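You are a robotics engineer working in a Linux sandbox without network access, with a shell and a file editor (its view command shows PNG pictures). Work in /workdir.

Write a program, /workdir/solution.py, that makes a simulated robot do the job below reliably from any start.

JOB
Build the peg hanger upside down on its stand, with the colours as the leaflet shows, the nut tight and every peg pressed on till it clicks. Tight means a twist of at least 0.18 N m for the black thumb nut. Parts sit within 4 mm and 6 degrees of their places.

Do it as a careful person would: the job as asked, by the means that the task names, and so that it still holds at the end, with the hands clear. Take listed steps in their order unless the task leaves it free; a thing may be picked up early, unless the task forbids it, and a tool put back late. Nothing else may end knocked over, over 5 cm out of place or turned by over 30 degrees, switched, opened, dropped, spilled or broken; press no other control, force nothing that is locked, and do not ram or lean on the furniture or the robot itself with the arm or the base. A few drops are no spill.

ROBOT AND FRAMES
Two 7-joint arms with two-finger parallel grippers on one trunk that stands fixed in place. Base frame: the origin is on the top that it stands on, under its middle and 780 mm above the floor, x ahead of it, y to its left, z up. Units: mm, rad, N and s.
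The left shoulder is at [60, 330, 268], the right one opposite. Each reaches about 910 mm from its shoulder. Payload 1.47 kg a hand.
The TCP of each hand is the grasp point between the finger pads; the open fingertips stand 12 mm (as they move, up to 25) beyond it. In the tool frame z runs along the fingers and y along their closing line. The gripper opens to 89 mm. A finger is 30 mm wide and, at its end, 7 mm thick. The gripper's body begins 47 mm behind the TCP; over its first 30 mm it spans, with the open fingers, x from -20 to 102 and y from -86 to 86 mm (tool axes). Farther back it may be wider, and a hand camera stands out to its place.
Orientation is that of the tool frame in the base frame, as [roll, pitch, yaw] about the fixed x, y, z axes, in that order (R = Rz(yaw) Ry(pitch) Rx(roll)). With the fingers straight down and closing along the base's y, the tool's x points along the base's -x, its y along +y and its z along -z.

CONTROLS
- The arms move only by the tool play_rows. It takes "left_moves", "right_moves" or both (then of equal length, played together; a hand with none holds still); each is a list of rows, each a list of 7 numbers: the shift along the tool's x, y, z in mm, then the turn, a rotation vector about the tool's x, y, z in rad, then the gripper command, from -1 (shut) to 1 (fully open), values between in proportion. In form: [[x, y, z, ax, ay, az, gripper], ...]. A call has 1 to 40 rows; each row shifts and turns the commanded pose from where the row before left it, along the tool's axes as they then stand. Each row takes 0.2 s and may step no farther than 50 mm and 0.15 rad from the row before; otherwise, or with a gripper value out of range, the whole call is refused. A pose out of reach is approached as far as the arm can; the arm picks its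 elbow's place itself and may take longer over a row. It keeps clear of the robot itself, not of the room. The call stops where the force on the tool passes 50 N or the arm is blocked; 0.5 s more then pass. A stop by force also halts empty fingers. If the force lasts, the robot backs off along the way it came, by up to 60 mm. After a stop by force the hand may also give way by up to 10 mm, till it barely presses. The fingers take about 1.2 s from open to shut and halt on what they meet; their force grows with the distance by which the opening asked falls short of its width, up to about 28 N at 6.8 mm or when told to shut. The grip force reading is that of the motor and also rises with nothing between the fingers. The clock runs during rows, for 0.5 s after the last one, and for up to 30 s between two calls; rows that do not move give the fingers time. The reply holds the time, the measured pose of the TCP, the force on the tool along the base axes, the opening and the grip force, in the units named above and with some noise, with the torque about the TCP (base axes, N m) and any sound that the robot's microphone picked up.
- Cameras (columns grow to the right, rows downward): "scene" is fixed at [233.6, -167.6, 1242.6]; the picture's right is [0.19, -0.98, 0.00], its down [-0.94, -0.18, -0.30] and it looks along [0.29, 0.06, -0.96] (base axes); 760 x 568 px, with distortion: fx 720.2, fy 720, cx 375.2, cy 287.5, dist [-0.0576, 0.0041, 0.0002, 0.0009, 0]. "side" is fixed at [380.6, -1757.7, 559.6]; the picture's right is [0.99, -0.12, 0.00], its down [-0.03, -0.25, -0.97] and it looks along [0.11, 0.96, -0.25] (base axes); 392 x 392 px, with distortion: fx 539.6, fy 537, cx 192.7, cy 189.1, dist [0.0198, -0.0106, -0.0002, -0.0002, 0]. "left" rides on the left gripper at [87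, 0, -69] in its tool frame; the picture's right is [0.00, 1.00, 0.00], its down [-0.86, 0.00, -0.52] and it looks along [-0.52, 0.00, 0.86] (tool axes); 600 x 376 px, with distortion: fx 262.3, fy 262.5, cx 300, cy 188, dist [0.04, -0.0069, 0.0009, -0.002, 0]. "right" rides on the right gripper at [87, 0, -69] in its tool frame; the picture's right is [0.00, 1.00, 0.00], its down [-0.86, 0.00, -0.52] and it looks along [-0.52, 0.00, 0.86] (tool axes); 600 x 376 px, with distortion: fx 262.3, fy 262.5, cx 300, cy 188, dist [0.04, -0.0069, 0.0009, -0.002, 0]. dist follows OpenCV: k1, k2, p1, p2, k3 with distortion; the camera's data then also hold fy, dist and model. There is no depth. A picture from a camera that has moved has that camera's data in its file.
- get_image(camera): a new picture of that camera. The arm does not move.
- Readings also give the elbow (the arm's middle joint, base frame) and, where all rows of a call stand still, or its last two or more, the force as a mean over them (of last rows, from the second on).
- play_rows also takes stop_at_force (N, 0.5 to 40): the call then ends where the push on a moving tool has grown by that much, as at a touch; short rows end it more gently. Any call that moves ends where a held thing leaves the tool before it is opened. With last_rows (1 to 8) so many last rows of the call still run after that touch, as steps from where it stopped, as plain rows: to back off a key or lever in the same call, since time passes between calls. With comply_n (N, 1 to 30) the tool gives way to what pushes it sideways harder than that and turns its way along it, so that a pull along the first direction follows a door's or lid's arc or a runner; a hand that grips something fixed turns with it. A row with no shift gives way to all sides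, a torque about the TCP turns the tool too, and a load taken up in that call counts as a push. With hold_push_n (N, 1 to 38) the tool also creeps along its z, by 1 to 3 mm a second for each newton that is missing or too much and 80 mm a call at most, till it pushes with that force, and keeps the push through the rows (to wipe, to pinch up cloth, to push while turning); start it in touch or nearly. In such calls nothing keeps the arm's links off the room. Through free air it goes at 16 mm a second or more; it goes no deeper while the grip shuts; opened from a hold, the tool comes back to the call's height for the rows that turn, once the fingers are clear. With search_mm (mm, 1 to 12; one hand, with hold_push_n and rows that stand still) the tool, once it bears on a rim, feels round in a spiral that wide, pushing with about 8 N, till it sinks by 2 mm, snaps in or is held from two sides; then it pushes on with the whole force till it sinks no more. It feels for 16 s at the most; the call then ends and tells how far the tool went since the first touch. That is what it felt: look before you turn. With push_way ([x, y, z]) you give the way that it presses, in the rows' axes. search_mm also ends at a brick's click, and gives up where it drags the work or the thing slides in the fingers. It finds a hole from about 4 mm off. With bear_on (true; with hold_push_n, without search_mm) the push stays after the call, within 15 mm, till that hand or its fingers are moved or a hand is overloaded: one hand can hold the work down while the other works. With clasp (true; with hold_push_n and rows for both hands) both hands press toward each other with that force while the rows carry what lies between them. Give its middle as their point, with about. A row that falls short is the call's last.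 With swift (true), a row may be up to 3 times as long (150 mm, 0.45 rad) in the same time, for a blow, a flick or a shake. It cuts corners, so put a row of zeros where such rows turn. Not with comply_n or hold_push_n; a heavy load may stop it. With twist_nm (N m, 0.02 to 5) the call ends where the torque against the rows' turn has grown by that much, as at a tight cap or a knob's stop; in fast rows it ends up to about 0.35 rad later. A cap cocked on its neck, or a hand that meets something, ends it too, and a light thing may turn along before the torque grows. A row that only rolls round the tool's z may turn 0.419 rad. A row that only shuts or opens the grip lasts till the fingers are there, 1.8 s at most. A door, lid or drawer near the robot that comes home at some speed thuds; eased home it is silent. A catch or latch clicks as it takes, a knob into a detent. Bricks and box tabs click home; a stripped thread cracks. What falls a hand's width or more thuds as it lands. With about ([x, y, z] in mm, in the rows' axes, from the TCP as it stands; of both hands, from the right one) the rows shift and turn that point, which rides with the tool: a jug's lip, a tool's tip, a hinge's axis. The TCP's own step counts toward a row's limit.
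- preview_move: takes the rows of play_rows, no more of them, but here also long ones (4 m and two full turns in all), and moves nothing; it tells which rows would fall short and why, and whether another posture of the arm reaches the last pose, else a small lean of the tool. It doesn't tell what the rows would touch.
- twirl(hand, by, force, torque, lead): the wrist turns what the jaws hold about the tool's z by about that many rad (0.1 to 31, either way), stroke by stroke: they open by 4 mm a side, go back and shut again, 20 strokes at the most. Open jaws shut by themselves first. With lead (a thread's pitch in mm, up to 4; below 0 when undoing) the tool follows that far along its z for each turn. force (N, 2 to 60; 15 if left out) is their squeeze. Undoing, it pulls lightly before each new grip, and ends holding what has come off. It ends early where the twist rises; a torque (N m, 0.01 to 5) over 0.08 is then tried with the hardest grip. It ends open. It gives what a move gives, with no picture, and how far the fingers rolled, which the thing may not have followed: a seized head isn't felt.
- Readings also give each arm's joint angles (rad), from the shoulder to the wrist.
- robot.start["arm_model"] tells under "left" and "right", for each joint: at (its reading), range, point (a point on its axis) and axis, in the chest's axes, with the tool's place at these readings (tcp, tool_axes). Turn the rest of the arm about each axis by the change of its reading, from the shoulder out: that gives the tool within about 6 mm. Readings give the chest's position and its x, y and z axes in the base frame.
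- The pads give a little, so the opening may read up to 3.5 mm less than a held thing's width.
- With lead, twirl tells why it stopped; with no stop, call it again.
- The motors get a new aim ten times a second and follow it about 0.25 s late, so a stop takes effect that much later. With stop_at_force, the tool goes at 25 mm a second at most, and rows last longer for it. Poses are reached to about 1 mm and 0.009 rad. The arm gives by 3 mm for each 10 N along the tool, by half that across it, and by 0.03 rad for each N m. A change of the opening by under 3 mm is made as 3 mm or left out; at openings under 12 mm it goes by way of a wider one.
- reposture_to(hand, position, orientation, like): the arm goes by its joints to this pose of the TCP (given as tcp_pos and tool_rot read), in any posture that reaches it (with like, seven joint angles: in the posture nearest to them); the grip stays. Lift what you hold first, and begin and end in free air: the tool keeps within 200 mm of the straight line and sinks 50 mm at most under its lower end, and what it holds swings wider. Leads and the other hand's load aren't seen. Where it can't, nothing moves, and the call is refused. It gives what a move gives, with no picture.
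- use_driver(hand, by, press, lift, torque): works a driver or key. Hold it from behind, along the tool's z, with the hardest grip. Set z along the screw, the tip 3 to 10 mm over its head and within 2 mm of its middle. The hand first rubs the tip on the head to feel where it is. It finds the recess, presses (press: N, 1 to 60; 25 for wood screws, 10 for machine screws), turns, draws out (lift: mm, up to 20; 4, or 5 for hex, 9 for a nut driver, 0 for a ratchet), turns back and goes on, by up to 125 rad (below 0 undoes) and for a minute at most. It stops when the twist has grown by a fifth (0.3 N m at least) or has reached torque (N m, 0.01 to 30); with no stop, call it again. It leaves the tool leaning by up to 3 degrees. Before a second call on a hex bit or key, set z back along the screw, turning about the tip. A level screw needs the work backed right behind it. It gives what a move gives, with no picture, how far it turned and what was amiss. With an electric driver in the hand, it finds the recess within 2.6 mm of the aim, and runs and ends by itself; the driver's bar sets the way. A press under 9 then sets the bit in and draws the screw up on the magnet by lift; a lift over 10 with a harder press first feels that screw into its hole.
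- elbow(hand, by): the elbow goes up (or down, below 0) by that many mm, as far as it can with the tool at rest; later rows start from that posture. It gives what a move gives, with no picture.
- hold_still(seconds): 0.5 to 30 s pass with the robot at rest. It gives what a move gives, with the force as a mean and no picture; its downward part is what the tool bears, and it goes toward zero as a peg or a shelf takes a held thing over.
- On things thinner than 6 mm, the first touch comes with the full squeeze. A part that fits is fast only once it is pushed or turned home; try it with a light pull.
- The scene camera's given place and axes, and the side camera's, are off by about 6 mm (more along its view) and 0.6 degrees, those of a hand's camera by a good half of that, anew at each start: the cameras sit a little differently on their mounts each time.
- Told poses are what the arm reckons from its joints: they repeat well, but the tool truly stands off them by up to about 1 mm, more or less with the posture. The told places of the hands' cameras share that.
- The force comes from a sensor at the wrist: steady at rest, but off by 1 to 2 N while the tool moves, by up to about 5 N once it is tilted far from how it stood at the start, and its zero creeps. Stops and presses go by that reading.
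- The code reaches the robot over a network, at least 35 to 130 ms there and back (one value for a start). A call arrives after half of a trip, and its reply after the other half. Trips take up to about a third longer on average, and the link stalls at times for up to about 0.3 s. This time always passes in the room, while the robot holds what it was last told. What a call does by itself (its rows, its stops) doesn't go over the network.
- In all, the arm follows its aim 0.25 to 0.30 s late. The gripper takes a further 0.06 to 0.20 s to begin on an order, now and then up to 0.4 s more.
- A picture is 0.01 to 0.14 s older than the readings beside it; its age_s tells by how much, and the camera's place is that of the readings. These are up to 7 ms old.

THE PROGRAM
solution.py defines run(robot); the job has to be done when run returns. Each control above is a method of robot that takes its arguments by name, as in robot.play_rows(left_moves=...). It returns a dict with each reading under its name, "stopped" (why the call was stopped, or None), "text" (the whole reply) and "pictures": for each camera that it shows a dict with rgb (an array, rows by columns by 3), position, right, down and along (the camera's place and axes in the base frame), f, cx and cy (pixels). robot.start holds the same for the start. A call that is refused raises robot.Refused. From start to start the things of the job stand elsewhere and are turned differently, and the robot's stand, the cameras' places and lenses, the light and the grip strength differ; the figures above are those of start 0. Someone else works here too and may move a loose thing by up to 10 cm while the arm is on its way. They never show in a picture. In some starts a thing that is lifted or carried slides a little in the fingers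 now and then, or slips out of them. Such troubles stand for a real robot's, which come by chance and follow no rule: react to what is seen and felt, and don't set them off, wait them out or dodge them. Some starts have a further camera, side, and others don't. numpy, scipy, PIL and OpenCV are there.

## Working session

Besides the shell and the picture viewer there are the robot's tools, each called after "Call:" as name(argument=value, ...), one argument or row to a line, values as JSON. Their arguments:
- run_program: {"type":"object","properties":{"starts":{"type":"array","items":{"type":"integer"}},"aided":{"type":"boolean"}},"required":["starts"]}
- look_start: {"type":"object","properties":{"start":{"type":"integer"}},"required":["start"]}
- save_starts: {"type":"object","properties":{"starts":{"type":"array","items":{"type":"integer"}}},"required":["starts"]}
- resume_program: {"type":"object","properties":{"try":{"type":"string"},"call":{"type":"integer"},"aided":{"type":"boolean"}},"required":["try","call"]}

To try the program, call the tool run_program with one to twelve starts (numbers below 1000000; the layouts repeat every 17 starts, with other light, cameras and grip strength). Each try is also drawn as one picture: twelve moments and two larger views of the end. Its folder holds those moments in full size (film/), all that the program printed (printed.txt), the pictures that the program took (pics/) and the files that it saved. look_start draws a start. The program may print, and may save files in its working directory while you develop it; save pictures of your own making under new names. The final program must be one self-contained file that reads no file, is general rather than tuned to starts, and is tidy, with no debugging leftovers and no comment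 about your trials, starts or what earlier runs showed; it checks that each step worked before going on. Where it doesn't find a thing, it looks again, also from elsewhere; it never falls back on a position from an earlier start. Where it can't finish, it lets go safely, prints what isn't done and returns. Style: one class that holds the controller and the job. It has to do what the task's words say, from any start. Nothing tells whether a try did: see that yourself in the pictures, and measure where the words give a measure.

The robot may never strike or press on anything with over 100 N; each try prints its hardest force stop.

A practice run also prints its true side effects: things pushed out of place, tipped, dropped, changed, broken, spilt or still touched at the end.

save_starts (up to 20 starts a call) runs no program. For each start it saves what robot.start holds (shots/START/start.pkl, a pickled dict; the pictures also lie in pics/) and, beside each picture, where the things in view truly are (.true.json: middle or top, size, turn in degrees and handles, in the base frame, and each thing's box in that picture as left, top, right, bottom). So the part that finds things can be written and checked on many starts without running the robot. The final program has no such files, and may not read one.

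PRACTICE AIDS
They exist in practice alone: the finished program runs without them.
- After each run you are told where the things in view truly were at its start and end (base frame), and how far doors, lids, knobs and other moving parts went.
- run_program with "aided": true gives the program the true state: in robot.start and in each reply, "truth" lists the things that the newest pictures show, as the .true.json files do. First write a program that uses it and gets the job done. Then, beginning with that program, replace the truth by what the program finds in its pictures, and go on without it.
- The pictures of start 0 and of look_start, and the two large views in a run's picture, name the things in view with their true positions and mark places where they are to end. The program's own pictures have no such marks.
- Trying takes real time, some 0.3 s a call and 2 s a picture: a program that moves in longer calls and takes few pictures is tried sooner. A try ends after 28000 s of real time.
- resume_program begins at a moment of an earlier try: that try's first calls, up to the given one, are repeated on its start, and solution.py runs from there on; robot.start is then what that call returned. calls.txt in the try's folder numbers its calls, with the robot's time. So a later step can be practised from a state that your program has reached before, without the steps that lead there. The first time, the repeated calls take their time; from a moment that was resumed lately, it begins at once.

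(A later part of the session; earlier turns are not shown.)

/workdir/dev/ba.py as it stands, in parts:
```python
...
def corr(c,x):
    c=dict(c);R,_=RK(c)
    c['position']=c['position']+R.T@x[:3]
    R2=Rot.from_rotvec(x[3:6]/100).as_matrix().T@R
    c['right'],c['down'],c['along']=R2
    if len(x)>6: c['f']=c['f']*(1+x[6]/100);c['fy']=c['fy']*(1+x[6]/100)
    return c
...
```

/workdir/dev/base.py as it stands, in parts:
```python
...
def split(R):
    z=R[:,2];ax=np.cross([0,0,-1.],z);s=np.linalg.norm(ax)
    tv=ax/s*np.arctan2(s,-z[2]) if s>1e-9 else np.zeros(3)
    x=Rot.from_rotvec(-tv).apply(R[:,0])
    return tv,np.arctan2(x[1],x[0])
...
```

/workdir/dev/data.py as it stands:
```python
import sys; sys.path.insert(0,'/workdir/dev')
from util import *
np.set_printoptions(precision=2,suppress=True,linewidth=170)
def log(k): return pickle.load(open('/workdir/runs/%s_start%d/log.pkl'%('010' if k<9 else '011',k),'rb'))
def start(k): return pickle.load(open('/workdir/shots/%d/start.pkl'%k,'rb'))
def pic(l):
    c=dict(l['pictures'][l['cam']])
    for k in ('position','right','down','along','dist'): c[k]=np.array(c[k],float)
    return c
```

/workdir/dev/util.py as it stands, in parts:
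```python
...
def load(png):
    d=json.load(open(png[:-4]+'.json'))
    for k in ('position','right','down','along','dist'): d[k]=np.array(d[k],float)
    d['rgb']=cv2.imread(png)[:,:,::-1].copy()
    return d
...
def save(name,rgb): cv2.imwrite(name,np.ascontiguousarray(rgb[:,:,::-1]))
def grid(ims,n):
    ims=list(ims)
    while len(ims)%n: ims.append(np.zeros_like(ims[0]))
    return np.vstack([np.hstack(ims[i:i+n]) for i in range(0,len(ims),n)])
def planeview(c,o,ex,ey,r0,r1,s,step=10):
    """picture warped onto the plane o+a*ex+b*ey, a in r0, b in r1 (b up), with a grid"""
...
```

View /workdir/pics/c2_f.png

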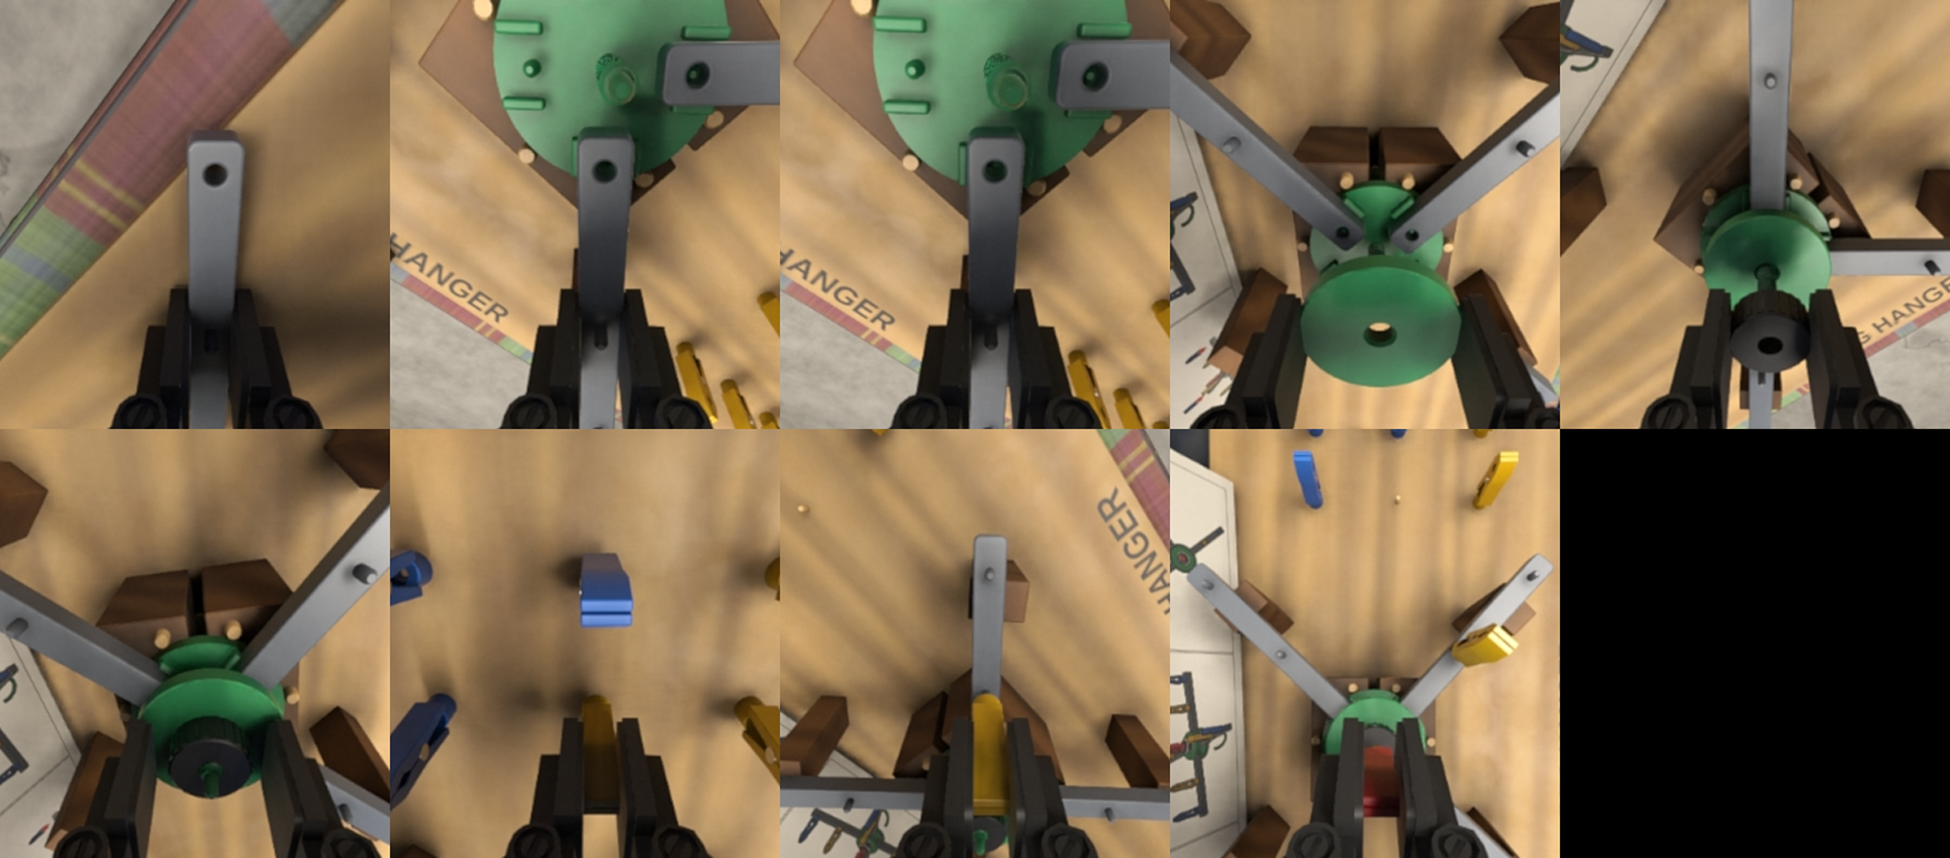

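```bash
cd /workdir/dev; cat > core.py <<'E'
import itertools
from types import SimpleNamespace

import cv2
import numpy as np
from scipy.spatial.transform import Rotation

X, Y, Z = np.eye(3)


def frame(position=(0, 0, 0), turn=(0, 0, 0)):
    """A pose (4 x 4) from a position and a rotation vector."""
    pose = np.eye(4)
    pose[:3, :3] = cv2.Rodrigues(np.array(turn, float))[0]
    pose[:3, 3] = position
    return pose


def inverse(pose):
    return np.linalg.inv(pose)


def carry(pose, points):
    return np.asarray(points, float) @ pose[:3, :3].T + pose[:3, 3]


def unit(vector):
    return vector / (np.linalg.norm(vector, axis=-1, keepdims=True) + 1e-12)


def ramp(value, low, high):
    return np.clip((value - low) / (high - low), 0, 1)


def heading(vector):
    return np.arctan2(vector[1], vector[0])


def wrap(angle, period=2 * np.pi):
    return (angle + period / 2) % period - period / 2


def block(xs, ys, zs, turn=0.0):
    """The corners of a box, turned about z."""
    return carry(frame(turn=turn * Z), list(itertools.product(xs, ys, zs)))


def drum(radius, zs, x=0.0, y=0.0):
    """Points on the rims of an upright cylinder."""
    angles = np.linspace(0, 2 * np.pi, 48, endpoint=False)
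    return np.array([(x + radius * np.cos(a), y + radius * np.sin(a), z) for z in zs for a in angles])


def solids(blocks):
    """Boxes given by their corners, as centres, unit axes and half sizes."""
    corners = np.reshape(blocks, (-1, 8, 3))
    edges = corners[:, [4, 2, 1]] - corners[:, :1]
    return corners.mean(1), unit(edges), np.linalg.norm(edges, axis=2) / 2


def hidden(eye, points, blocks, margin=1.5):
    """Which points lie behind one of the boxes, seen from the eye."""
    result = np.zeros(len(points), bool)
    for centre, axes, half in zip(*solids(blocks)):
        start, way = axes @ (eye - centre), (points - eye) @ axes.T + 1e-9
        first, second = (-half - margin - start) / way, (half + margin - start) / way
        enter, leave = np.minimum(first, second).max(1), np.maximum(first, second).min(1)
        result |= (enter < leave) & (enter < 1) & (leave > 0)
    return result


def fingertip(width):
    return np.interp(width, (0, 14, 26, 40, 60, 66, 89), (24.3, 25.2, 25.0, 24.2, 21.2, 19.5, 12.2))


def finger_blocks(width):
    tip, inner = fingertip(width), width / 2
    knuckle = np.interp(width, (0, 26, 40, 66, 89), (50, 61, 67, 76, 83))
    back = np.interp(width, (0, 26, 40, 66, 89), (38, 43, 48, 56, 66))
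    return [block(xs, (side * ys[0], side * ys[1]), zs) for side in (-1, 1) for xs, ys, zs in (
        ((-15, 15), (inner, inner + 7), (tip - 11, tip)),
        ((-15, 15), (inner, inner + 13), (tip - 38, tip - 11)),
        ((-15, 15), (inner, inner + 18), (-80, tip - 36)),
        ((-9, 9), (inner, (inner + 22 + knuckle) / 2), (-80, tip - 48)),
        ((-9, 9), (inner, knuckle), (-120, 12 - back)))]


COLOURS = {
    'wood': lambda r, b, v: ramp(np.hypot(r, 0.7 * b), 0.16, 0.07),
    'green': lambda r, b, v: ramp(-r - 0.7 * np.maximum(b, 0), 0.1, 0.5),
    'grey': lambda r, b, v: ramp(np.hypot(r + 0.17, b - 0.32), 0.34, 0.06),
    'yellow': lambda r, b, v: ramp(-b, 0.1, 0.5),
    'blue': lambda r, b, v: ramp(b, 0.35, 0.65),
    'red': lambda r, b, v: ramp(r, 0.25, 0.6),
    'brown': lambda r, b, v: ramp(4 * r - 0.6 * v, 0.1, 1.0),
    'pale': lambda r, b, v: ramp(v + np.minimum(r, 0), -0.4, 0.3),
}


class Eye:
    def __init__(self):
        self.mount = np.eye(4)
        self.wood = {}

    def make_view(self, picture, camera, width=89):
        pose = frame(picture['position'])
        left, _, right = np.linalg.svd(np.array([picture[k] for k in ('right', 'down', 'along')]).T)
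        pose[:3, :3] = left @ right
        rgb = np.asarray(picture['rgb'], np.float32)
        logs = np.log(cv2.GaussianBlur(rgb, (0, 0), 0.7) + 8)
        tone = np.dstack([logs[..., 0] - logs[..., 1], logs[..., 2] - logs[..., 1], logs[..., 1]])
        if camera not in self.wood:
            wood, pixels = np.array([0.16, -0.3, 5.0]), tone[::4, ::4].reshape(-1, 3)
            for radius in (0.15, 0.1, 0.06, 0.06):
                near = (np.linalg.norm(pixels[:, :2] - wood[:2], axis=1) < radius) & (pixels[:, 2] > 4.3)
                wood = np.median(pixels[near], axis=0) if near.any() else wood
            self.wood[camera] = wood.astype(np.float32)
        nominal = frame((87, 0, -69)); nominal[:3, :3] = np.array([[0, 1, 0], [-0.8557, 0, -0.5175], [-0.5175, 0, 0.8557]]).T
        tool = pose @ inverse(nominal)
        return SimpleNamespace(
            pose=pose, tool=tool, rgb=rgb, tone=tone - self.wood[camera], riding=camera == 'right',
            focus=np.array([picture['f'], picture.get('fy', picture['f'])]),
            centre=np.array([picture['cx'], picture['cy']]), dist=picture.get('dist', (0,) * 5),
            fingers=[carry(tool, b) for b in finger_blocks(width)] if camera == 'right' else [])

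    def camera(self, view, mount=None):
        return view.pose @ (self.mount if mount is None else mount) if view.riding else view.pose

    def project(self, view, points, mount=None):
        camera = self.camera(view, mount)
        local = (points - camera[:3, 3]) @ camera[:3, :3]
        x, y = np.moveaxis(local[..., :2] / np.maximum(local[..., 2:], 1.0), -1, 0)
        k1, k2, p1, p2 = view.dist[:4]
        rr = np.minimum(x * x + y * y, 3.0)
        gain = 1 + k1 * rr + k2 * rr * rr + 2 * p1 * y + 2 * p2 * x
        return np.stack([x * gain + p2 * rr, y * gain + p1 * rr], -1) * view.focus + view.centre

    @staticmethod
    def sample(image, pixels):
        pixels = np.clip(pixels, -10, 5000).astype(np.float32)
        return cv2.remap(image, pixels[..., 0], pixels[..., 1], cv2.INTER_LINEAR, borderMode=cv2.BORDER_REPLICATE)

    def visible(self, view, points, blocks, border=4):
        pixels = self.project(view, points)
        inside = ((pixels > border) & (pixels < np.array(view.rgb.shape[1::-1]) - 1 - border)).all(1)
        inside[inside] = ~hidden(self.camera(view)[:3, 3], points[inside], view.fingers + list(blocks))
        return inside

    def outline(self, view, pose, shape, blocks):
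        """Points on a convex shape's outline that are in sight, with their pixels and outward normals."""
        local = carry(inverse(self.camera(view)) @ pose, shape)
        if local[:, 2].min() < 15:
            return None
        flat = (local[:, :2] / local[:, 2:] * view.focus).astype(np.float32)
        ring = cv2.convexHull(flat, returnPoints=False)[:, 0]
        ring = np.append(ring, ring[0])
        along = np.append(0, np.cumsum(np.linalg.norm(np.diff(flat[ring], axis=0), axis=1)))
        stops = np.linspace(0, along[-1], int(np.clip(along[-1] / 3, 10, 160)), endpoint=False)
        before, points, after = (
            np.stack([np.interp((stops + shift) % along[-1], along, axis) for axis in shape[ring].T], 1)
            for shift in (-1.5, 0, 1.5))
        first, pixels, last = (self.project(view, carry(pose, p)) for p in (before, points, after))
        tangents = unit(last - first)
        keep = (unit(pixels - first) * unit(last - pixels)).sum(1) > 0.85
        keep &= self.visible(view, carry(pose, points), blocks)
        return (points[keep], pixels[keep], tangents[keep, ::-1] * (1, -1)) if keep.any() else None

    def edges(self, view, pixels, normals, colour, reach):
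        """How far along each normal the edge of that colour lies, and how clear it is."""
        steps = np.arange(-reach - 3, reach + 3.1, 0.5)
        line = pixels[:, None] + normals[:, None] * steps[:, None]
        aside = (normals[:, ::-1] * (1, -1))[:, None]
        rgb, tone = (sum(self.sample(image, line + k * aside) for k in (-1, 0, 1)) / 3
                     for image in (view.rgb, view.tone))
        logs = np.log(rgb + 12)
        score = ramp(np.linalg.norm(logs[:, 4:-8] - logs[:, 8:-4], axis=2), 0.02, 0.8) ** 0.7
        if colour:
            share = COLOURS[colour](*np.moveaxis(tone, -1, 0))
            inner, outer = (share[:, :-12] + share[:, 3:-9]) / 2, (share[:, 9:-3] + share[:, 12:]) / 2
            score = 0.7 * (inner - outer) + 0.4 * score * inner * (inner > outer)
        best = (score * (1 - 0.4 * (steps[6:-6] / reach) ** 2)).argmax(1)
        rows = np.arange(len(best))[:, None]
        near = rgb[rows, best[:, None] + np.arange(2, 11)]
        slope = np.einsum('nkc,nc->nk', np.diff(near, axis=1), near[:, -1] - near[:, 0])
        slope = np.maximum(slope - 0.4 * slope.max(1, keepdims=True), 0) + 1e-6
        return steps[best + 6] + slope @ np.arange(-1.75, 2, 0.5) / slope.sum(1), score[rows[:, 0], best]

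    def align(self, views, shapes, pose, spread, reaches=(10, 6, 3, 2), blocks=(), calibrate=False):
        """Move a body till its outlines lie on the edges in the views."""
        spread = np.append(spread, (6, 6, 6, 0.012, 0.012, 0.012) if calibrate else ())
        state, result = np.zeros(len(spread)), SimpleNamespace(pose=pose, support=0.0, count=0)

        def placed(x):
            return pose @ frame(x[:3], x[3:6]), frame(x[6:9], x[9:]) if calibrate else self.mount

        for reach in reaches:
            matches, total = [], 0
            for view, (shape, colour) in itertools.product(views, shapes):
                line = self.outline(view, result.pose, shape, blocks)
                if line:
                    points, pixels, normals = line
                    offsets, score = self.edges(view, pixels, normals, colour, reach)
                    matches.append((view, points, pixels + normals * offsets[:, None], normals, ramp(score, 0.12, 0.4)))
            if not matches:
                return result

            def misses(x):
                body, mount = placed(x)
                return np.concatenate([((self.project(v, carry(body, p), mount) - e) * n).sum(1)
                                       for v, p, e, n, _ in matches])

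            clarity = np.concatenate([m[4] for m in matches])
            miss = misses(state)
            slopes = np.stack([misses(state + 1e-3 * step) - miss for step in np.diag(spread)], 1) * 1e3
            change, prior = np.zeros(len(spread)), state / np.maximum(spread, 1e-9)
            for scale in np.geomspace(reach, max(0.15 * reach, 0.4), 6):
                weight = clarity / (1 + ((miss + slopes @ change) / scale) ** 2) ** 2 * 0.3
                normal = slopes.T * weight @ slopes + np.eye(len(spread))
                change = -np.linalg.solve(normal, slopes.T * weight @ miss + prior)
            state += change * spread
            result.pose, self.mount = placed(state)
            result.miss = miss + slopes @ change
            good = (abs(result.miss) < 1.2) & (clarity > 0.3)
            result.support, result.count = good.mean(), good.sum()
            result.doubt = np.sqrt(np.diag(np.linalg.inv(normal))) * spread
            result.matches = matches; result.clarity = clarity
        return result
E
cat > t1.py <<'E'
from data import *
from core import *
import time
def draw(e,view,pose,shapes,res=None,s=2,blocks=()):
    im=cv2.resize(view.rgb,None,fx=s,fy=s,interpolation=cv2.INTER_CUBIC).clip(0,255).astype(np.uint8)
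    for sh,c in shapes:
        l=e.outline(view,pose,sh,blocks)
        if l:
            for u in l[1]: cv2.circle(im,tuple(np.round((u+.5)*s-.5).astype(int)),1,(255,0,255),-1)
    if res is not None:
        for v,p,ed,n,w in res.matches:
            if v is view:
                for u,q in zip(ed,w):
                    if q>.3: im[int(round((u[1]+.5)*s-.5))%im.shape[0],int(round((u[0]+.5)*s-.5))%im.shape[1]]=(255,255,255)
    return im
PLATE=[(drum(32,(-5,0)),'green')]
DOW=[(drum(2.75,(-4,0),35.5*np.cos(a),35.5*np.sin(a)),'pale') for a in np.radians([22.5,-22.5,90,-90,157.5,-157.5])]
STAND=block((-39,39),(-39,39),(-80,-5))
POSTS=[block((108,128),(-14,14),(-80,0),np.pi/4+i*np.pi/2) for i in range(4)]
FIX=DOW+[(b,'brown') for b in [STAND]+POSTS]
if __name__=='__main__':
  M=pickle.load(open('mounts.pkl','rb'));out={}
  for k in range(17):
    L=log(k);e=Eye();Vs=[e.make_view(pic(l),'right') for l in L if l['tag']=='survey']
    t=time.time()
    r=e.align(Vs[3:10],PLATE,frame((495,-30,89),np.pi/4*Z),(20,20,1,0,0,0),(40,20,8,3),calibrate=True)
    e1=e.mount.copy()
    r2=e.align(Vs[3:10],FIX,r.pose,(20,20,5,0,0,.1),(8,5,3,2,2),calibrate=True)
    f=lambda m:np.r_[m[:3,3],100*Rot.from_matrix(m[:3,:3]).as_rotvec()]
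    print(k,'sift',M[k],'plate',f(e1),r.pose[:3,3],'%.2f'%r.support);print('       fix',f(e.mount),r2.pose[:3,3],'%.2f'%np.degrees(heading(r2.pose[:,0])),'%.2f'%r2.support,r2.doubt[6:9],'%.1fs'%(time.time()-t))
    out[k]=(e.mount,r2.pose)
    if k==3: save('../pics/c2_g.png',grid([draw(e,v,r2.pose,FIX+PLATE,r2,1.5) for v in Vs[3:9]],2))
  pickle.dump(out,open('fix.pkl','wb'))
E
python t1.py
```

```text
0 sift [ 4.52  0.58 -4.93 -0.15 -0.28  0.4 ] plate [ 4.41  0.93 -4.62  0.03 -0.24  0.51] [489.81 -37.03  88.47] 0.86
       fix [ 4.27 -0.19 -3.97 -0.47 -0.15  0.16] [489.58 -36.91  87.  ] 44.91 0.74 [0.25 0.37 0.38] 0.6s
1 sift [-2.65 -0.66 10.37  0.38  0.28 -0.09] plate [-2.61 -0.4  10.7   0.53  0.16 -0.11] [491.22 -37.65  89.48] 0.87
       fix [-2.55 -0.97 11.16  0.22  0.2  -0.15] [490.97 -37.38  88.1 ] 44.73 0.70 [0.23 0.36 0.37] 0.6s
2 sift [ 0.46  0.41 -2.88 -0.34  0.43 -0.44] plate [ 0.22  1.79 -2.78  0.34  0.51  0.02] [490.48 -38.95  88.16] 0.88
       fix [ 0.25  0.02 -1.93 -0.53  0.54 -0.61] [490.17 -38.69  86.3 ] 44.84 0.72 [0.25 0.34 0.36] 0.5s
3 sift [-0.9   1.74 -2.54 -0.09 -0.3  -0.41] plate [-0.9   2.19 -2.02  0.32 -0.38 -0.04] [490.74 -37.82  89.5 ] 0.87
       fix [-1.12  0.65 -1.38 -0.49 -0.18 -0.54] [490.48 -37.53  88.  ] 44.78 0.76 [0.24 0.34 0.38] 0.5s
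4 sift [ 1.13 -0.5  -1.48 -0.35  0.44 -0.29] plate [ 1.03  0.82 -1.2   0.31  0.4   0.25] [490.48 -37.78  88.85] 0.87
       fix [ 1.01 -0.63 -0.71 -0.43  0.51 -0.34] [490.01 -37.45  87.36] 44.73 0.73 [0.23 0.33 0.35] 0.5s
5 sift [ 1.29  0.46 -2.96  0.35  1.02  0.43] plate [ 1.59  0.76 -2.72  0.68  0.78  0.66] [490.79 -38.82  88.62] 0.87
       fix [ 0.62 -0.92 -1.47 -0.12  1.37  0.29] [490.6  -38.76  86.9 ] 44.71 0.75 [0.23 0.32 0.35] 0.4s
6 sift [ 3.29 -0.69 -1.62 -0.55 -0.45  0.13] plate [ 3.81  0.15 -0.71 -0.2  -0.69  0.14] [491.11 -36.88  88.58] 0.84
       fix [ 3.93 -0.73 -0.05 -0.58 -0.65 -0.31] [490.85 -36.62  86.88] 44.93 0.72 [0.23 0.32 0.34] 0.6s
7 sift [ 1.88  1.26 -1.85 -0.83  1.08 -0.08] plate [ 1.9   2.18 -1.09 -0.17  0.97  0.35] [490.54 -37.37  88.77] 0.88
       fix [ 1.65  0.33 -0.17 -1.07  1.18 -0.07] [490.19 -37.06  87.02] 44.71 0.75 [0.23 0.33 0.36] 0.6s
8 sift [-0.84  1.41 -4.62 -0.2  -0.45 -0.11] plate [-0.66  2.1  -4.12  0.31 -0.63  0.18] [490.48 -38.08  89.15] 0.89
       fix [-1.07  0.96 -3.73 -0.42 -0.33 -0.26] [490.14 -37.89  88.32] 44.83 0.72 [0.25 0.4  0.43] 0.6s
9 sift [-4.7  -1.84  0.89 -0.19 -0.45 -0.65] plate [-4.53 -0.77  1.01  0.41 -0.58 -0.05] [489.48 -37.08  88.46] 0.90
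       fix [-4.34 -2.35  2.08 -0.37 -0.54 -0.58] [489.06 -36.82  86.56] 44.70 0.71 [0.26 0.33 0.35] 0.6s
10 sift [ 0.78  1.15 -6.1  -0.11  0.59 -0.43] plate [ 1.57  2.23 -5.81  0.68  0.16 -0.1 ] [489.97 -37.73  89.01] 0.86
       fix [ 0.88  0.71 -4.75 -0.12  0.6  -0.44] [489.69 -37.68  87.62] 44.78 0.75 [0.25 0.39 0.41] 0.6s
11 sift [-1.98  4.16  1.88  0.1  -0.05 -0.11] plate [-1.63  4.47  1.76  0.23 -0.27 -0.15] [491.11 -36.99  89.27] 0.89
       fix [-1.71  3.7   2.51 -0.15 -0.11 -0.3 ] [490.72 -36.81  87.77] 44.78 0.73 [0.23 0.38 0.41] 0.7s
12 sift [ 1.88  4.66  0.18  0.03 -0.55  0.16] plate [ 1.48  4.65  0.38  0.11 -0.32  0.09] [491.36 -38.63  90.01] 0.85
       fix [ 1.4   4.21  0.33 -0.31 -0.2  -0.4 ] [491.03 -38.45  88.86] 44.97 0.71 [0.27 0.39 0.42] 0.6s
13 sift [ 1.84  0.14  1.47 -0.28 -0.15 -0.14] plate [ 1.6   1.71  1.83  0.67 -0.12  0.19] [490.61 -37.6   88.77] 0.85
       fix [ 1.39 -0.6   3.   -0.5   0.07 -0.39] [490.36 -37.42  87.  ] 44.93 0.76 [0.23 0.32 0.34] 0.7s
14 sift [-2.4  -1.76  5.56 -0.06  0.3   0.55] plate [-2.44 -0.67  5.18  0.36  0.31  0.44] [491.1  -37.57  89.35] 0.83
       fix [-2.51 -1.06  5.36  0.03  0.37  0.22] [490.98 -37.35  88.03] 44.99 0.68 [0.25 0.41 0.42] 0.7s
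15 sift [-0.97  1.23 -1.76 -0.56  0.18 -0.29] plate [-0.79  1.95 -1.06 -0.08  0.06 -0.02] [491.43 -38.18  89.45] 0.87
       fix [-0.82  0.53 -0.58 -0.8   0.17 -0.45] [491.06 -37.91  87.88] 44.78 0.73 [0.24 0.33 0.35] 0.7s
16 sift [-3.12  1.89 -3.82  0.22  0.33 -0.61] plate [-2.87  2.64 -2.74  0.66  0.16 -0.23] [491.27 -37.03  88.61] 0.86
       fix [-2.92  1.36 -1.97  0.1   0.23 -0.78] [491.1  -36.66  86.49] 44.89 0.71 [0.27 0.34 0.37] 0.6s
```

View /workdir/pics/c2_g.png

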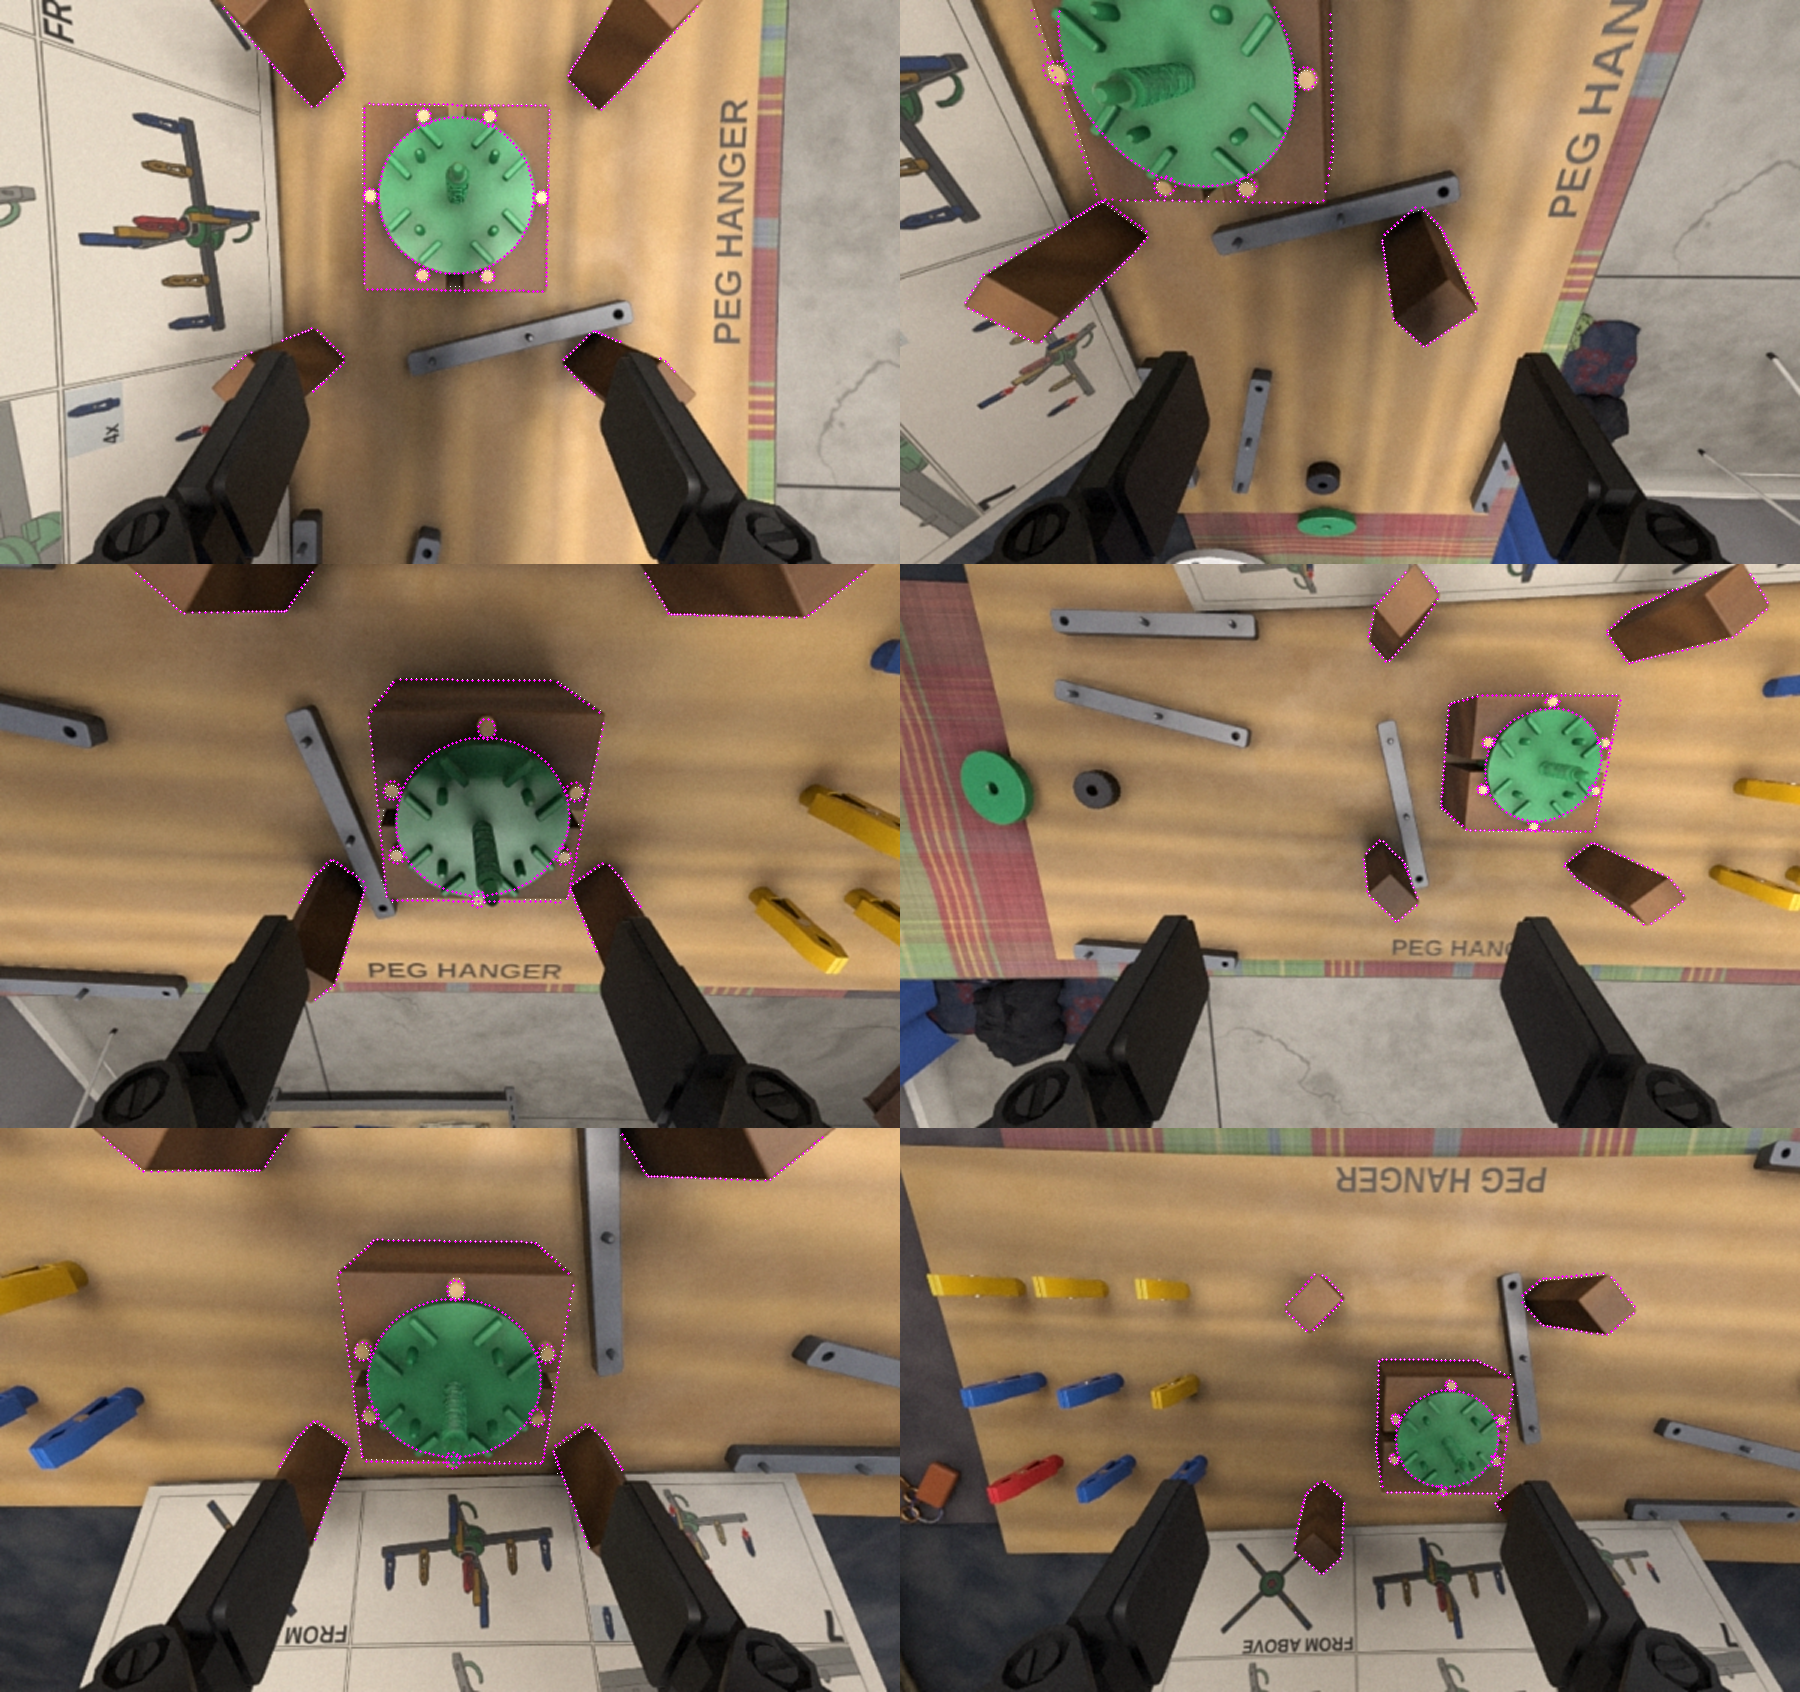

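```bash
cd /workdir/dev; cat > t2.py <<'E'
from t1 import *
from scipy.optimize import least_squares
from scipy.sparse import lil_matrix
names='dr dring dang dtop dbot sx sy stop pr0 pr1 pw ptop pyaw plr plt pltop'.split()
th0=np.array([2.75,35.5,22.5,0,-4,39,39,-5,108,128,14,0,0,32,5,0.])
def model(t):
    dr,dring,dang,dtop,dbot,sx,sy,stop,pr0,pr1,pw,ptop,pyaw,plr,plt,pltop=t
    return ([(drum(dr,(dbot,dtop),dring*np.cos(a),dring*np.sin(a)),'pale') for a in np.radians([dang,-dang,90,-90,180-dang,dang-180])]
      +[(block((-sx,sx),(-sy,sy),(-80,stop)),'brown')]+[(block((pr0,pr1),(-pw,pw),(-80,ptop),np.pi/4+np.radians(pyaw)+i*np.pi/2),'brown') for i in range(4)]+[(drum(plr,(pltop-plt,pltop)),'green')])
F=pickle.load(open('fix.pkl','rb'));ks=list(range(0,17))
E={}
for k in ks:
    L=log(k);e=Eye();Vs=[e.make_view(pic(l),'right') for l in L if l['tag']=='survey'][1:10];e.mount=F[k][0];E[k]=(e,Vs)
x=np.r_[th0,np.zeros(12*len(ks))];n=len(th0)
def poses(x,j,k):
    q=x[n+12*j:n+12*j+12];P=F[k][1]@frame(q[:3],q[3]/100*Z)
    return P,P@frame((q[10],q[11],0)),F[k][0]@frame(q[4:7],q[7:10]/100)
for it in range(2):
    D=[];S=model(x[:n])
    for j,k in enumerate(ks):
        e,Vs=E[k];P,PH,e.mount=poses(x,j,k)
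        for v in Vs:
            for i,(s,c) in enumerate(S):
                l=e.outline(v,PH if i==11 else P,s,())
                if l:
                    o,sc=e.edges(v,l[1],l[2],c,3);ok=sc>.3
                    if ok.sum()<3: continue
                    px=(l[1]+l[2]*o[:,None])[ok]
                    K=np.array([[v.focus[0],0,v.centre[0]],[0,v.focus[1],v.centre[1]],[0,0,1]])
                    D.append((j,k,v.pose,i,cv2.undistortPoints(px.reshape(-1,1,2),K,np.array(v.dist)).reshape(-1,2)*262))
    def res(x):
        S=model(x[:n]);o=[];PP={j:poses(x,j,k) for j,k in enumerate(ks)}
        for j,k,pose,i,px in D:
            P,PH,m=PP[j];loc=carry(inverse(pose@m)@(PH if i==11 else P),S[i][0]);f=loc[:,:2]/loc[:,2:]*262
            r=f[cv2.convexHull(f.astype(np.float32),returnPoints=False)[:,0]];t=unit(np.roll(r,-1,0)-r);nn=t[:,::-1]*(1,-1)
            o.append((px@nn.T-(r*nn).sum(1)).max(1))
        return np.concatenate(o)
    N=sum(len(d[4]) for d in D);J=np.concatenate([np.full(len(d[4]),d[0]) for d in D]);I=np.concatenate([np.full(len(d[4]),d[3]) for d in D])
    for gn in range(3):
        r=res(x);A=np.zeros((N,n+12),np.float32)
        for p in range(n+12):
            dx=np.zeros_like(x)
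            if p<n: dx[p]=.02
            else: dx[p::12]=.02
            A[:,p]=(res(x+dx)-r)/.02
        w=1/(1+(r/.5)**2)**2;Hs=np.eye(len(x))*.01;g=np.zeros(len(x))
        for j in range(len(ks)):
            m=J==j;idx=np.r_[np.arange(n),n+12*j+np.arange(12)];Hs[np.ix_(idx,idx)]+=A[m].T*w[m]@A[m];g[idx]+=A[m].T*w[m]@r[m]
        x-=np.linalg.solve(Hs,g)
    print(dict(zip(names,x[:n].round(2).tolist())),np.median(abs(r)),[np.median(abs(r[I==i])).round(2) for i in (0,6,7,11)])
M=pickle.load(open('mounts.pkl','rb'));f=lambda m:np.r_[m[:3,3],100*Rot.from_matrix(m[:3,:3]).as_rotvec()]
for j,k in enumerate(ks):
    P,PH,m=poses(x,j,k);print(k,f(m)-M[k],P[:3,3],PH[:2,3]-P[:2,3],np.degrees(heading(P[:,0])).round(2))
E
time python t2.py
```

```text
{'dr': 2.49, 'dring': 35.77, 'dang': 22.5, 'dtop': -2.2, 'dbot': -3.91, 'sx': 39.68, 'sy': 39.7, 'stop': -7.82, 'pr0': 108.28, 'pr1': 127.64, 'pw': 13.74, 'ptop': -0.17, 'pyaw': -0.0, 'plr': 31.98, 'plt': 6.74, 'pltop': 0.15} 0.2493100801706305 [np.float64(0.41), np.float64(0.23), np.float64(0.19), np.float64(0.34)]
{'dr': 2.46, 'dring': 35.78, 'dang': 22.5, 'dtop': -2.36, 'dbot': -2.18, 'sx': 39.76, 'sy': 39.76, 'stop': -8.17, 'pr0': 108.34, 'pr1': 127.61, 'pw': 13.73, 'ptop': -0.2, 'pyaw': -0.01, 'plr': 32.0, 'plt': 6.92, 'pltop': 0.13} 0.21408554271906155 [np.float64(0.3), np.float64(0.21), np.float64(0.16), np.float64(0.28)]
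0 [-0.06 -0.09 -0.1  -0.06  0.01  0.07] [489.59 -36.82  88.55] [ 0.23 -0.2 ] 44.7
1 [-0.08  0.05 -0.1   0.01 -0.05  0.02] [491.07 -37.29  89.52] [ 0.17 -0.29] 44.68
2 [-0.    0.17 -0.11  0.03 -0.02  0.04] [490.23 -38.65  87.85] [ 0.2  -0.19] 44.68
3 [-0.1  -0.34  0.13 -0.06  0.    0.13] [490.48 -37.43  89.55] [ 0.27 -0.34] 44.62
4 [-0.16  0.35 -0.35  0.07  0.07 -0.01] [490.07 -37.36  88.92] [ 0.31 -0.31] 44.72
5 [-0.32 -0.54  0.31 -0.15  0.14 -0.01] [490.58 -38.67  88.55] [ 0.23 -0.18] 44.62
6 [ 0.74  0.31  0.65  0.1  -0.3  -0.08] [490.98 -36.54  88.3 ] [ 0.1  -0.19] 44.73
7 [-0.23 -0.26  0.42 -0.02  0.07  0.07] [490.23 -37.02  88.76] [ 0.25 -0.28] 44.68
8 [-0.19 -0.16  0.21 -0.01  0.05 -0.04] [490.2  -37.82  89.24] [ 0.23 -0.21] 44.77
9 [ 0.06 -0.1   0.04 -0.06  0.01  0.11] [489.12 -36.74  88.19] [ 0.29 -0.2 ] 44.7
10 [ 0.11 -0.    0.34  0.18 -0.04  0.14] [489.8  -37.53  88.89] [ 0.16 -0.18] 44.69
11 [ 0.09  0.07 -0.4  -0.03 -0.05 -0.03] [490.81 -36.72  89.29] [ 0.31 -0.24] 44.7
12 [-0.14  0.2  -0.72  0.02  0.12 -0.2 ] [491.11 -38.38  90.59] [ 0.18 -0.22] 44.72
13 [-0.31 -0.16  0.38 -0.01  0.11 -0.04] [490.45 -37.39  88.41] [ 0.18 -0.14] 44.8
14 [-0.04  0.64 -0.9   0.14 -0.   -0.11] [491.04 -37.22  89.31] [ 0.13 -0.26] 44.82
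15 [ 0.17  0.05  0.06  0.04 -0.07 -0.04] [491.13 -37.83  89.63] [ 0.23 -0.27] 44.68
16 [ 0.24  0.07  0.56  0.06 -0.14 -0.  ] [491.13 -36.62  88.42] [ 0.13 -0.26] 44.78
real	0m17.964s
user	0m17.776s
sys	0m0.926s
```

```bash
cd /workdir/dev; sed -i 's/near = rgb\[rows, best\[:, None\] + np.arange(2, 11)\]/near = (rgb[rows, best[:, None] + np.arange(2, 11)] \/ 100) ** 2/' core.py
sed -i 's/^th0=.*/th0=np.array([2.5,35.8,22.5,-2,-4,40,40,-8,108,128,14,0,0,32,7,0.])/' t2.py; python t2.py | cut -c1-330 | head -8
python - <<'E'
from t1 import *
F=pickle.load(open('fix.pkl','rb'))
k=4;L=log(k);e=Eye();Vs=[e.make_view(pic(l),'right') for l in L if l['tag']=='survey'];e.mount=F[k][0];P=F[k][1]
a,b=np.meshgrid(np.arange(-480,480,.6),np.arange(260,-260,-.6));pts=carry(P,np.stack([a,b,0*a+9-P[2,3]],-1))
acc=0;W=0
for v in Vs:
    w=e.visible(v,pts.reshape(-1,3),[carry(P,b) for b in [STAND]+POSTS]).reshape(a.shape)/np.linalg.norm(pts-v.pose[:3,3],axis=2)**6*1e15
    acc=acc+e.sample(v.rgb,e.project(v,pts))*w[...,None];W=W+w
im=(acc/(W[...,None]+1e-9)).astype(np.uint8)
for u in range(-450,480,50): cv2.line(im,(int((u+480)/.6),0),(int((u+480)/.6),900),(255,255,255));cv2.putText(im,str(u),(int((u+480)/.6),12),0,.4,(255,0,0))
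for u in range(-250,260,50): cv2.line(im,(0,int((260-u)/.6)),(1600,int((260-u)/.6)),(255,255,255));cv2.putText(im,str(u),(0,int((260-u)/.6)),0,.4,(255,0,0))
save('../pics/c2_h.png',im)
E
```

```text
{'dr': 2.35, 'dring': 35.85, 'dang': 22.5, 'dtop': -2.12, 'dbot': -3.48, 'sx': 39.92, 'sy': 39.9, 'stop': -8.17, 'pr0': 108.22, 'pr1': 127.82, 'pw': 13.87, 'ptop': -0.09, 'pyaw': 0.0, 'plr': 31.91, 'plt': 7.9, 'pltop': 0.42} 0.2299993809200629 [np.float64(0.49), np.float64(0.22), np.float64(0.17), np.float64(0.34)]
{'dr': 2.34, 'dring': 35.81, 'dang': 22.49, 'dtop': -1.82, 'dbot': -2.03, 'sx': 39.89, 'sy': 39.87, 'stop': -8.08, 'pr0': 108.27, 'pr1': 127.81, 'pw': 13.87, 'ptop': -0.06, 'pyaw': -0.01, 'plr': 31.91, 'plt': 7.72, 'pltop': 0.49} 0.20277271809132813 [np.float64(0.28), np.float64(0.19), np.float64(0.16), np.float64(0.29)]
0 [-0.05 -0.03 -0.07 -0.03  0.    0.08] [489.58 -36.8   88.27] [ 0.27 -0.24] 44.69
1 [-0.08  0.06 -0.06  0.02 -0.05  0.04] [491.06 -37.29  89.21] [ 0.23 -0.31] 44.67
2 [ 0.02  0.18 -0.06  0.05 -0.03  0.05] [490.23 -38.64  87.53] [ 0.27 -0.22] 44.67
3 [-0.07 -0.31  0.13 -0.05 -0.01  0.13] [490.47 -37.43  89.25] [ 0.33 -0.36] 44.62
4 [-0.14  0.33 -0.3   0.07  0.06  0.01] [490.07 -37.35  88.57] [ 0.38 -0.34] 44.71
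5 [-0.32 -0.45  0.3  -0.12  0.14  0.01] [490.58 -38.66  88.25] [ 0.29 -0.21] 44.61
```

View /workdir/pics/c2_h.png

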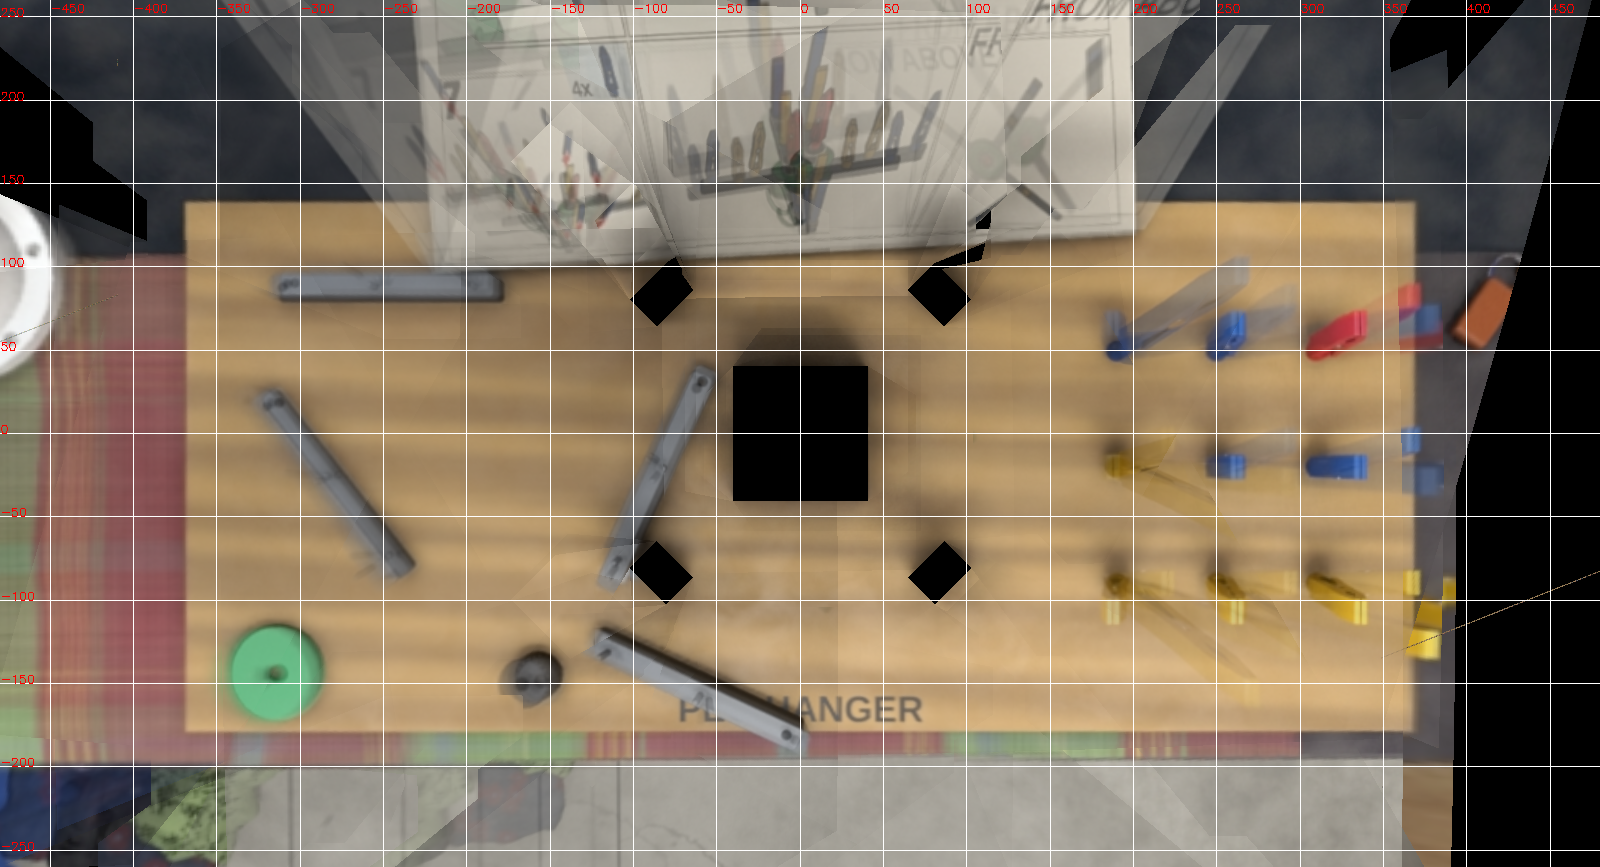

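```bash
cd /workdir/dev; python - <<'E'
from t1 import *
from ba import corr
M=pickle.load(open('mounts.pkl','rb'));F=pickle.load(open('fix.pkl','rb'))
ims=[]
for k,i,u,v in ((2,6,190,-90),(2,6,190,-20),(15,8,190,-20),(15,8,190,50),(2,19,190,-90),(2,20,310,50)):
    L=log(k);c=corr(pic(L[i]),M[k]);P=F[k][1];U=P[:3,0];V=P[:3,1]
    o=carry(P,[u,v,0]);o[2]=9;s=np.sign((c['position']-o)@V)
    ims.append(planeview(c,o+6*s*V,U,Z,(-18,18),(-8,72),9,5))
save('../pics/c2_i.png',np.hstack(ims))
E
ls /workdir/runs/009_start9; ls /workdir/start0/pics
```

```text
calls.txt
film
film.png
log.pkl
pics
printed.txt
solution.py
000_left.json
000_left.png
000_right.json
000_right.png
000_scene.json
000_scene.png
000_side.json
000_side.png
```

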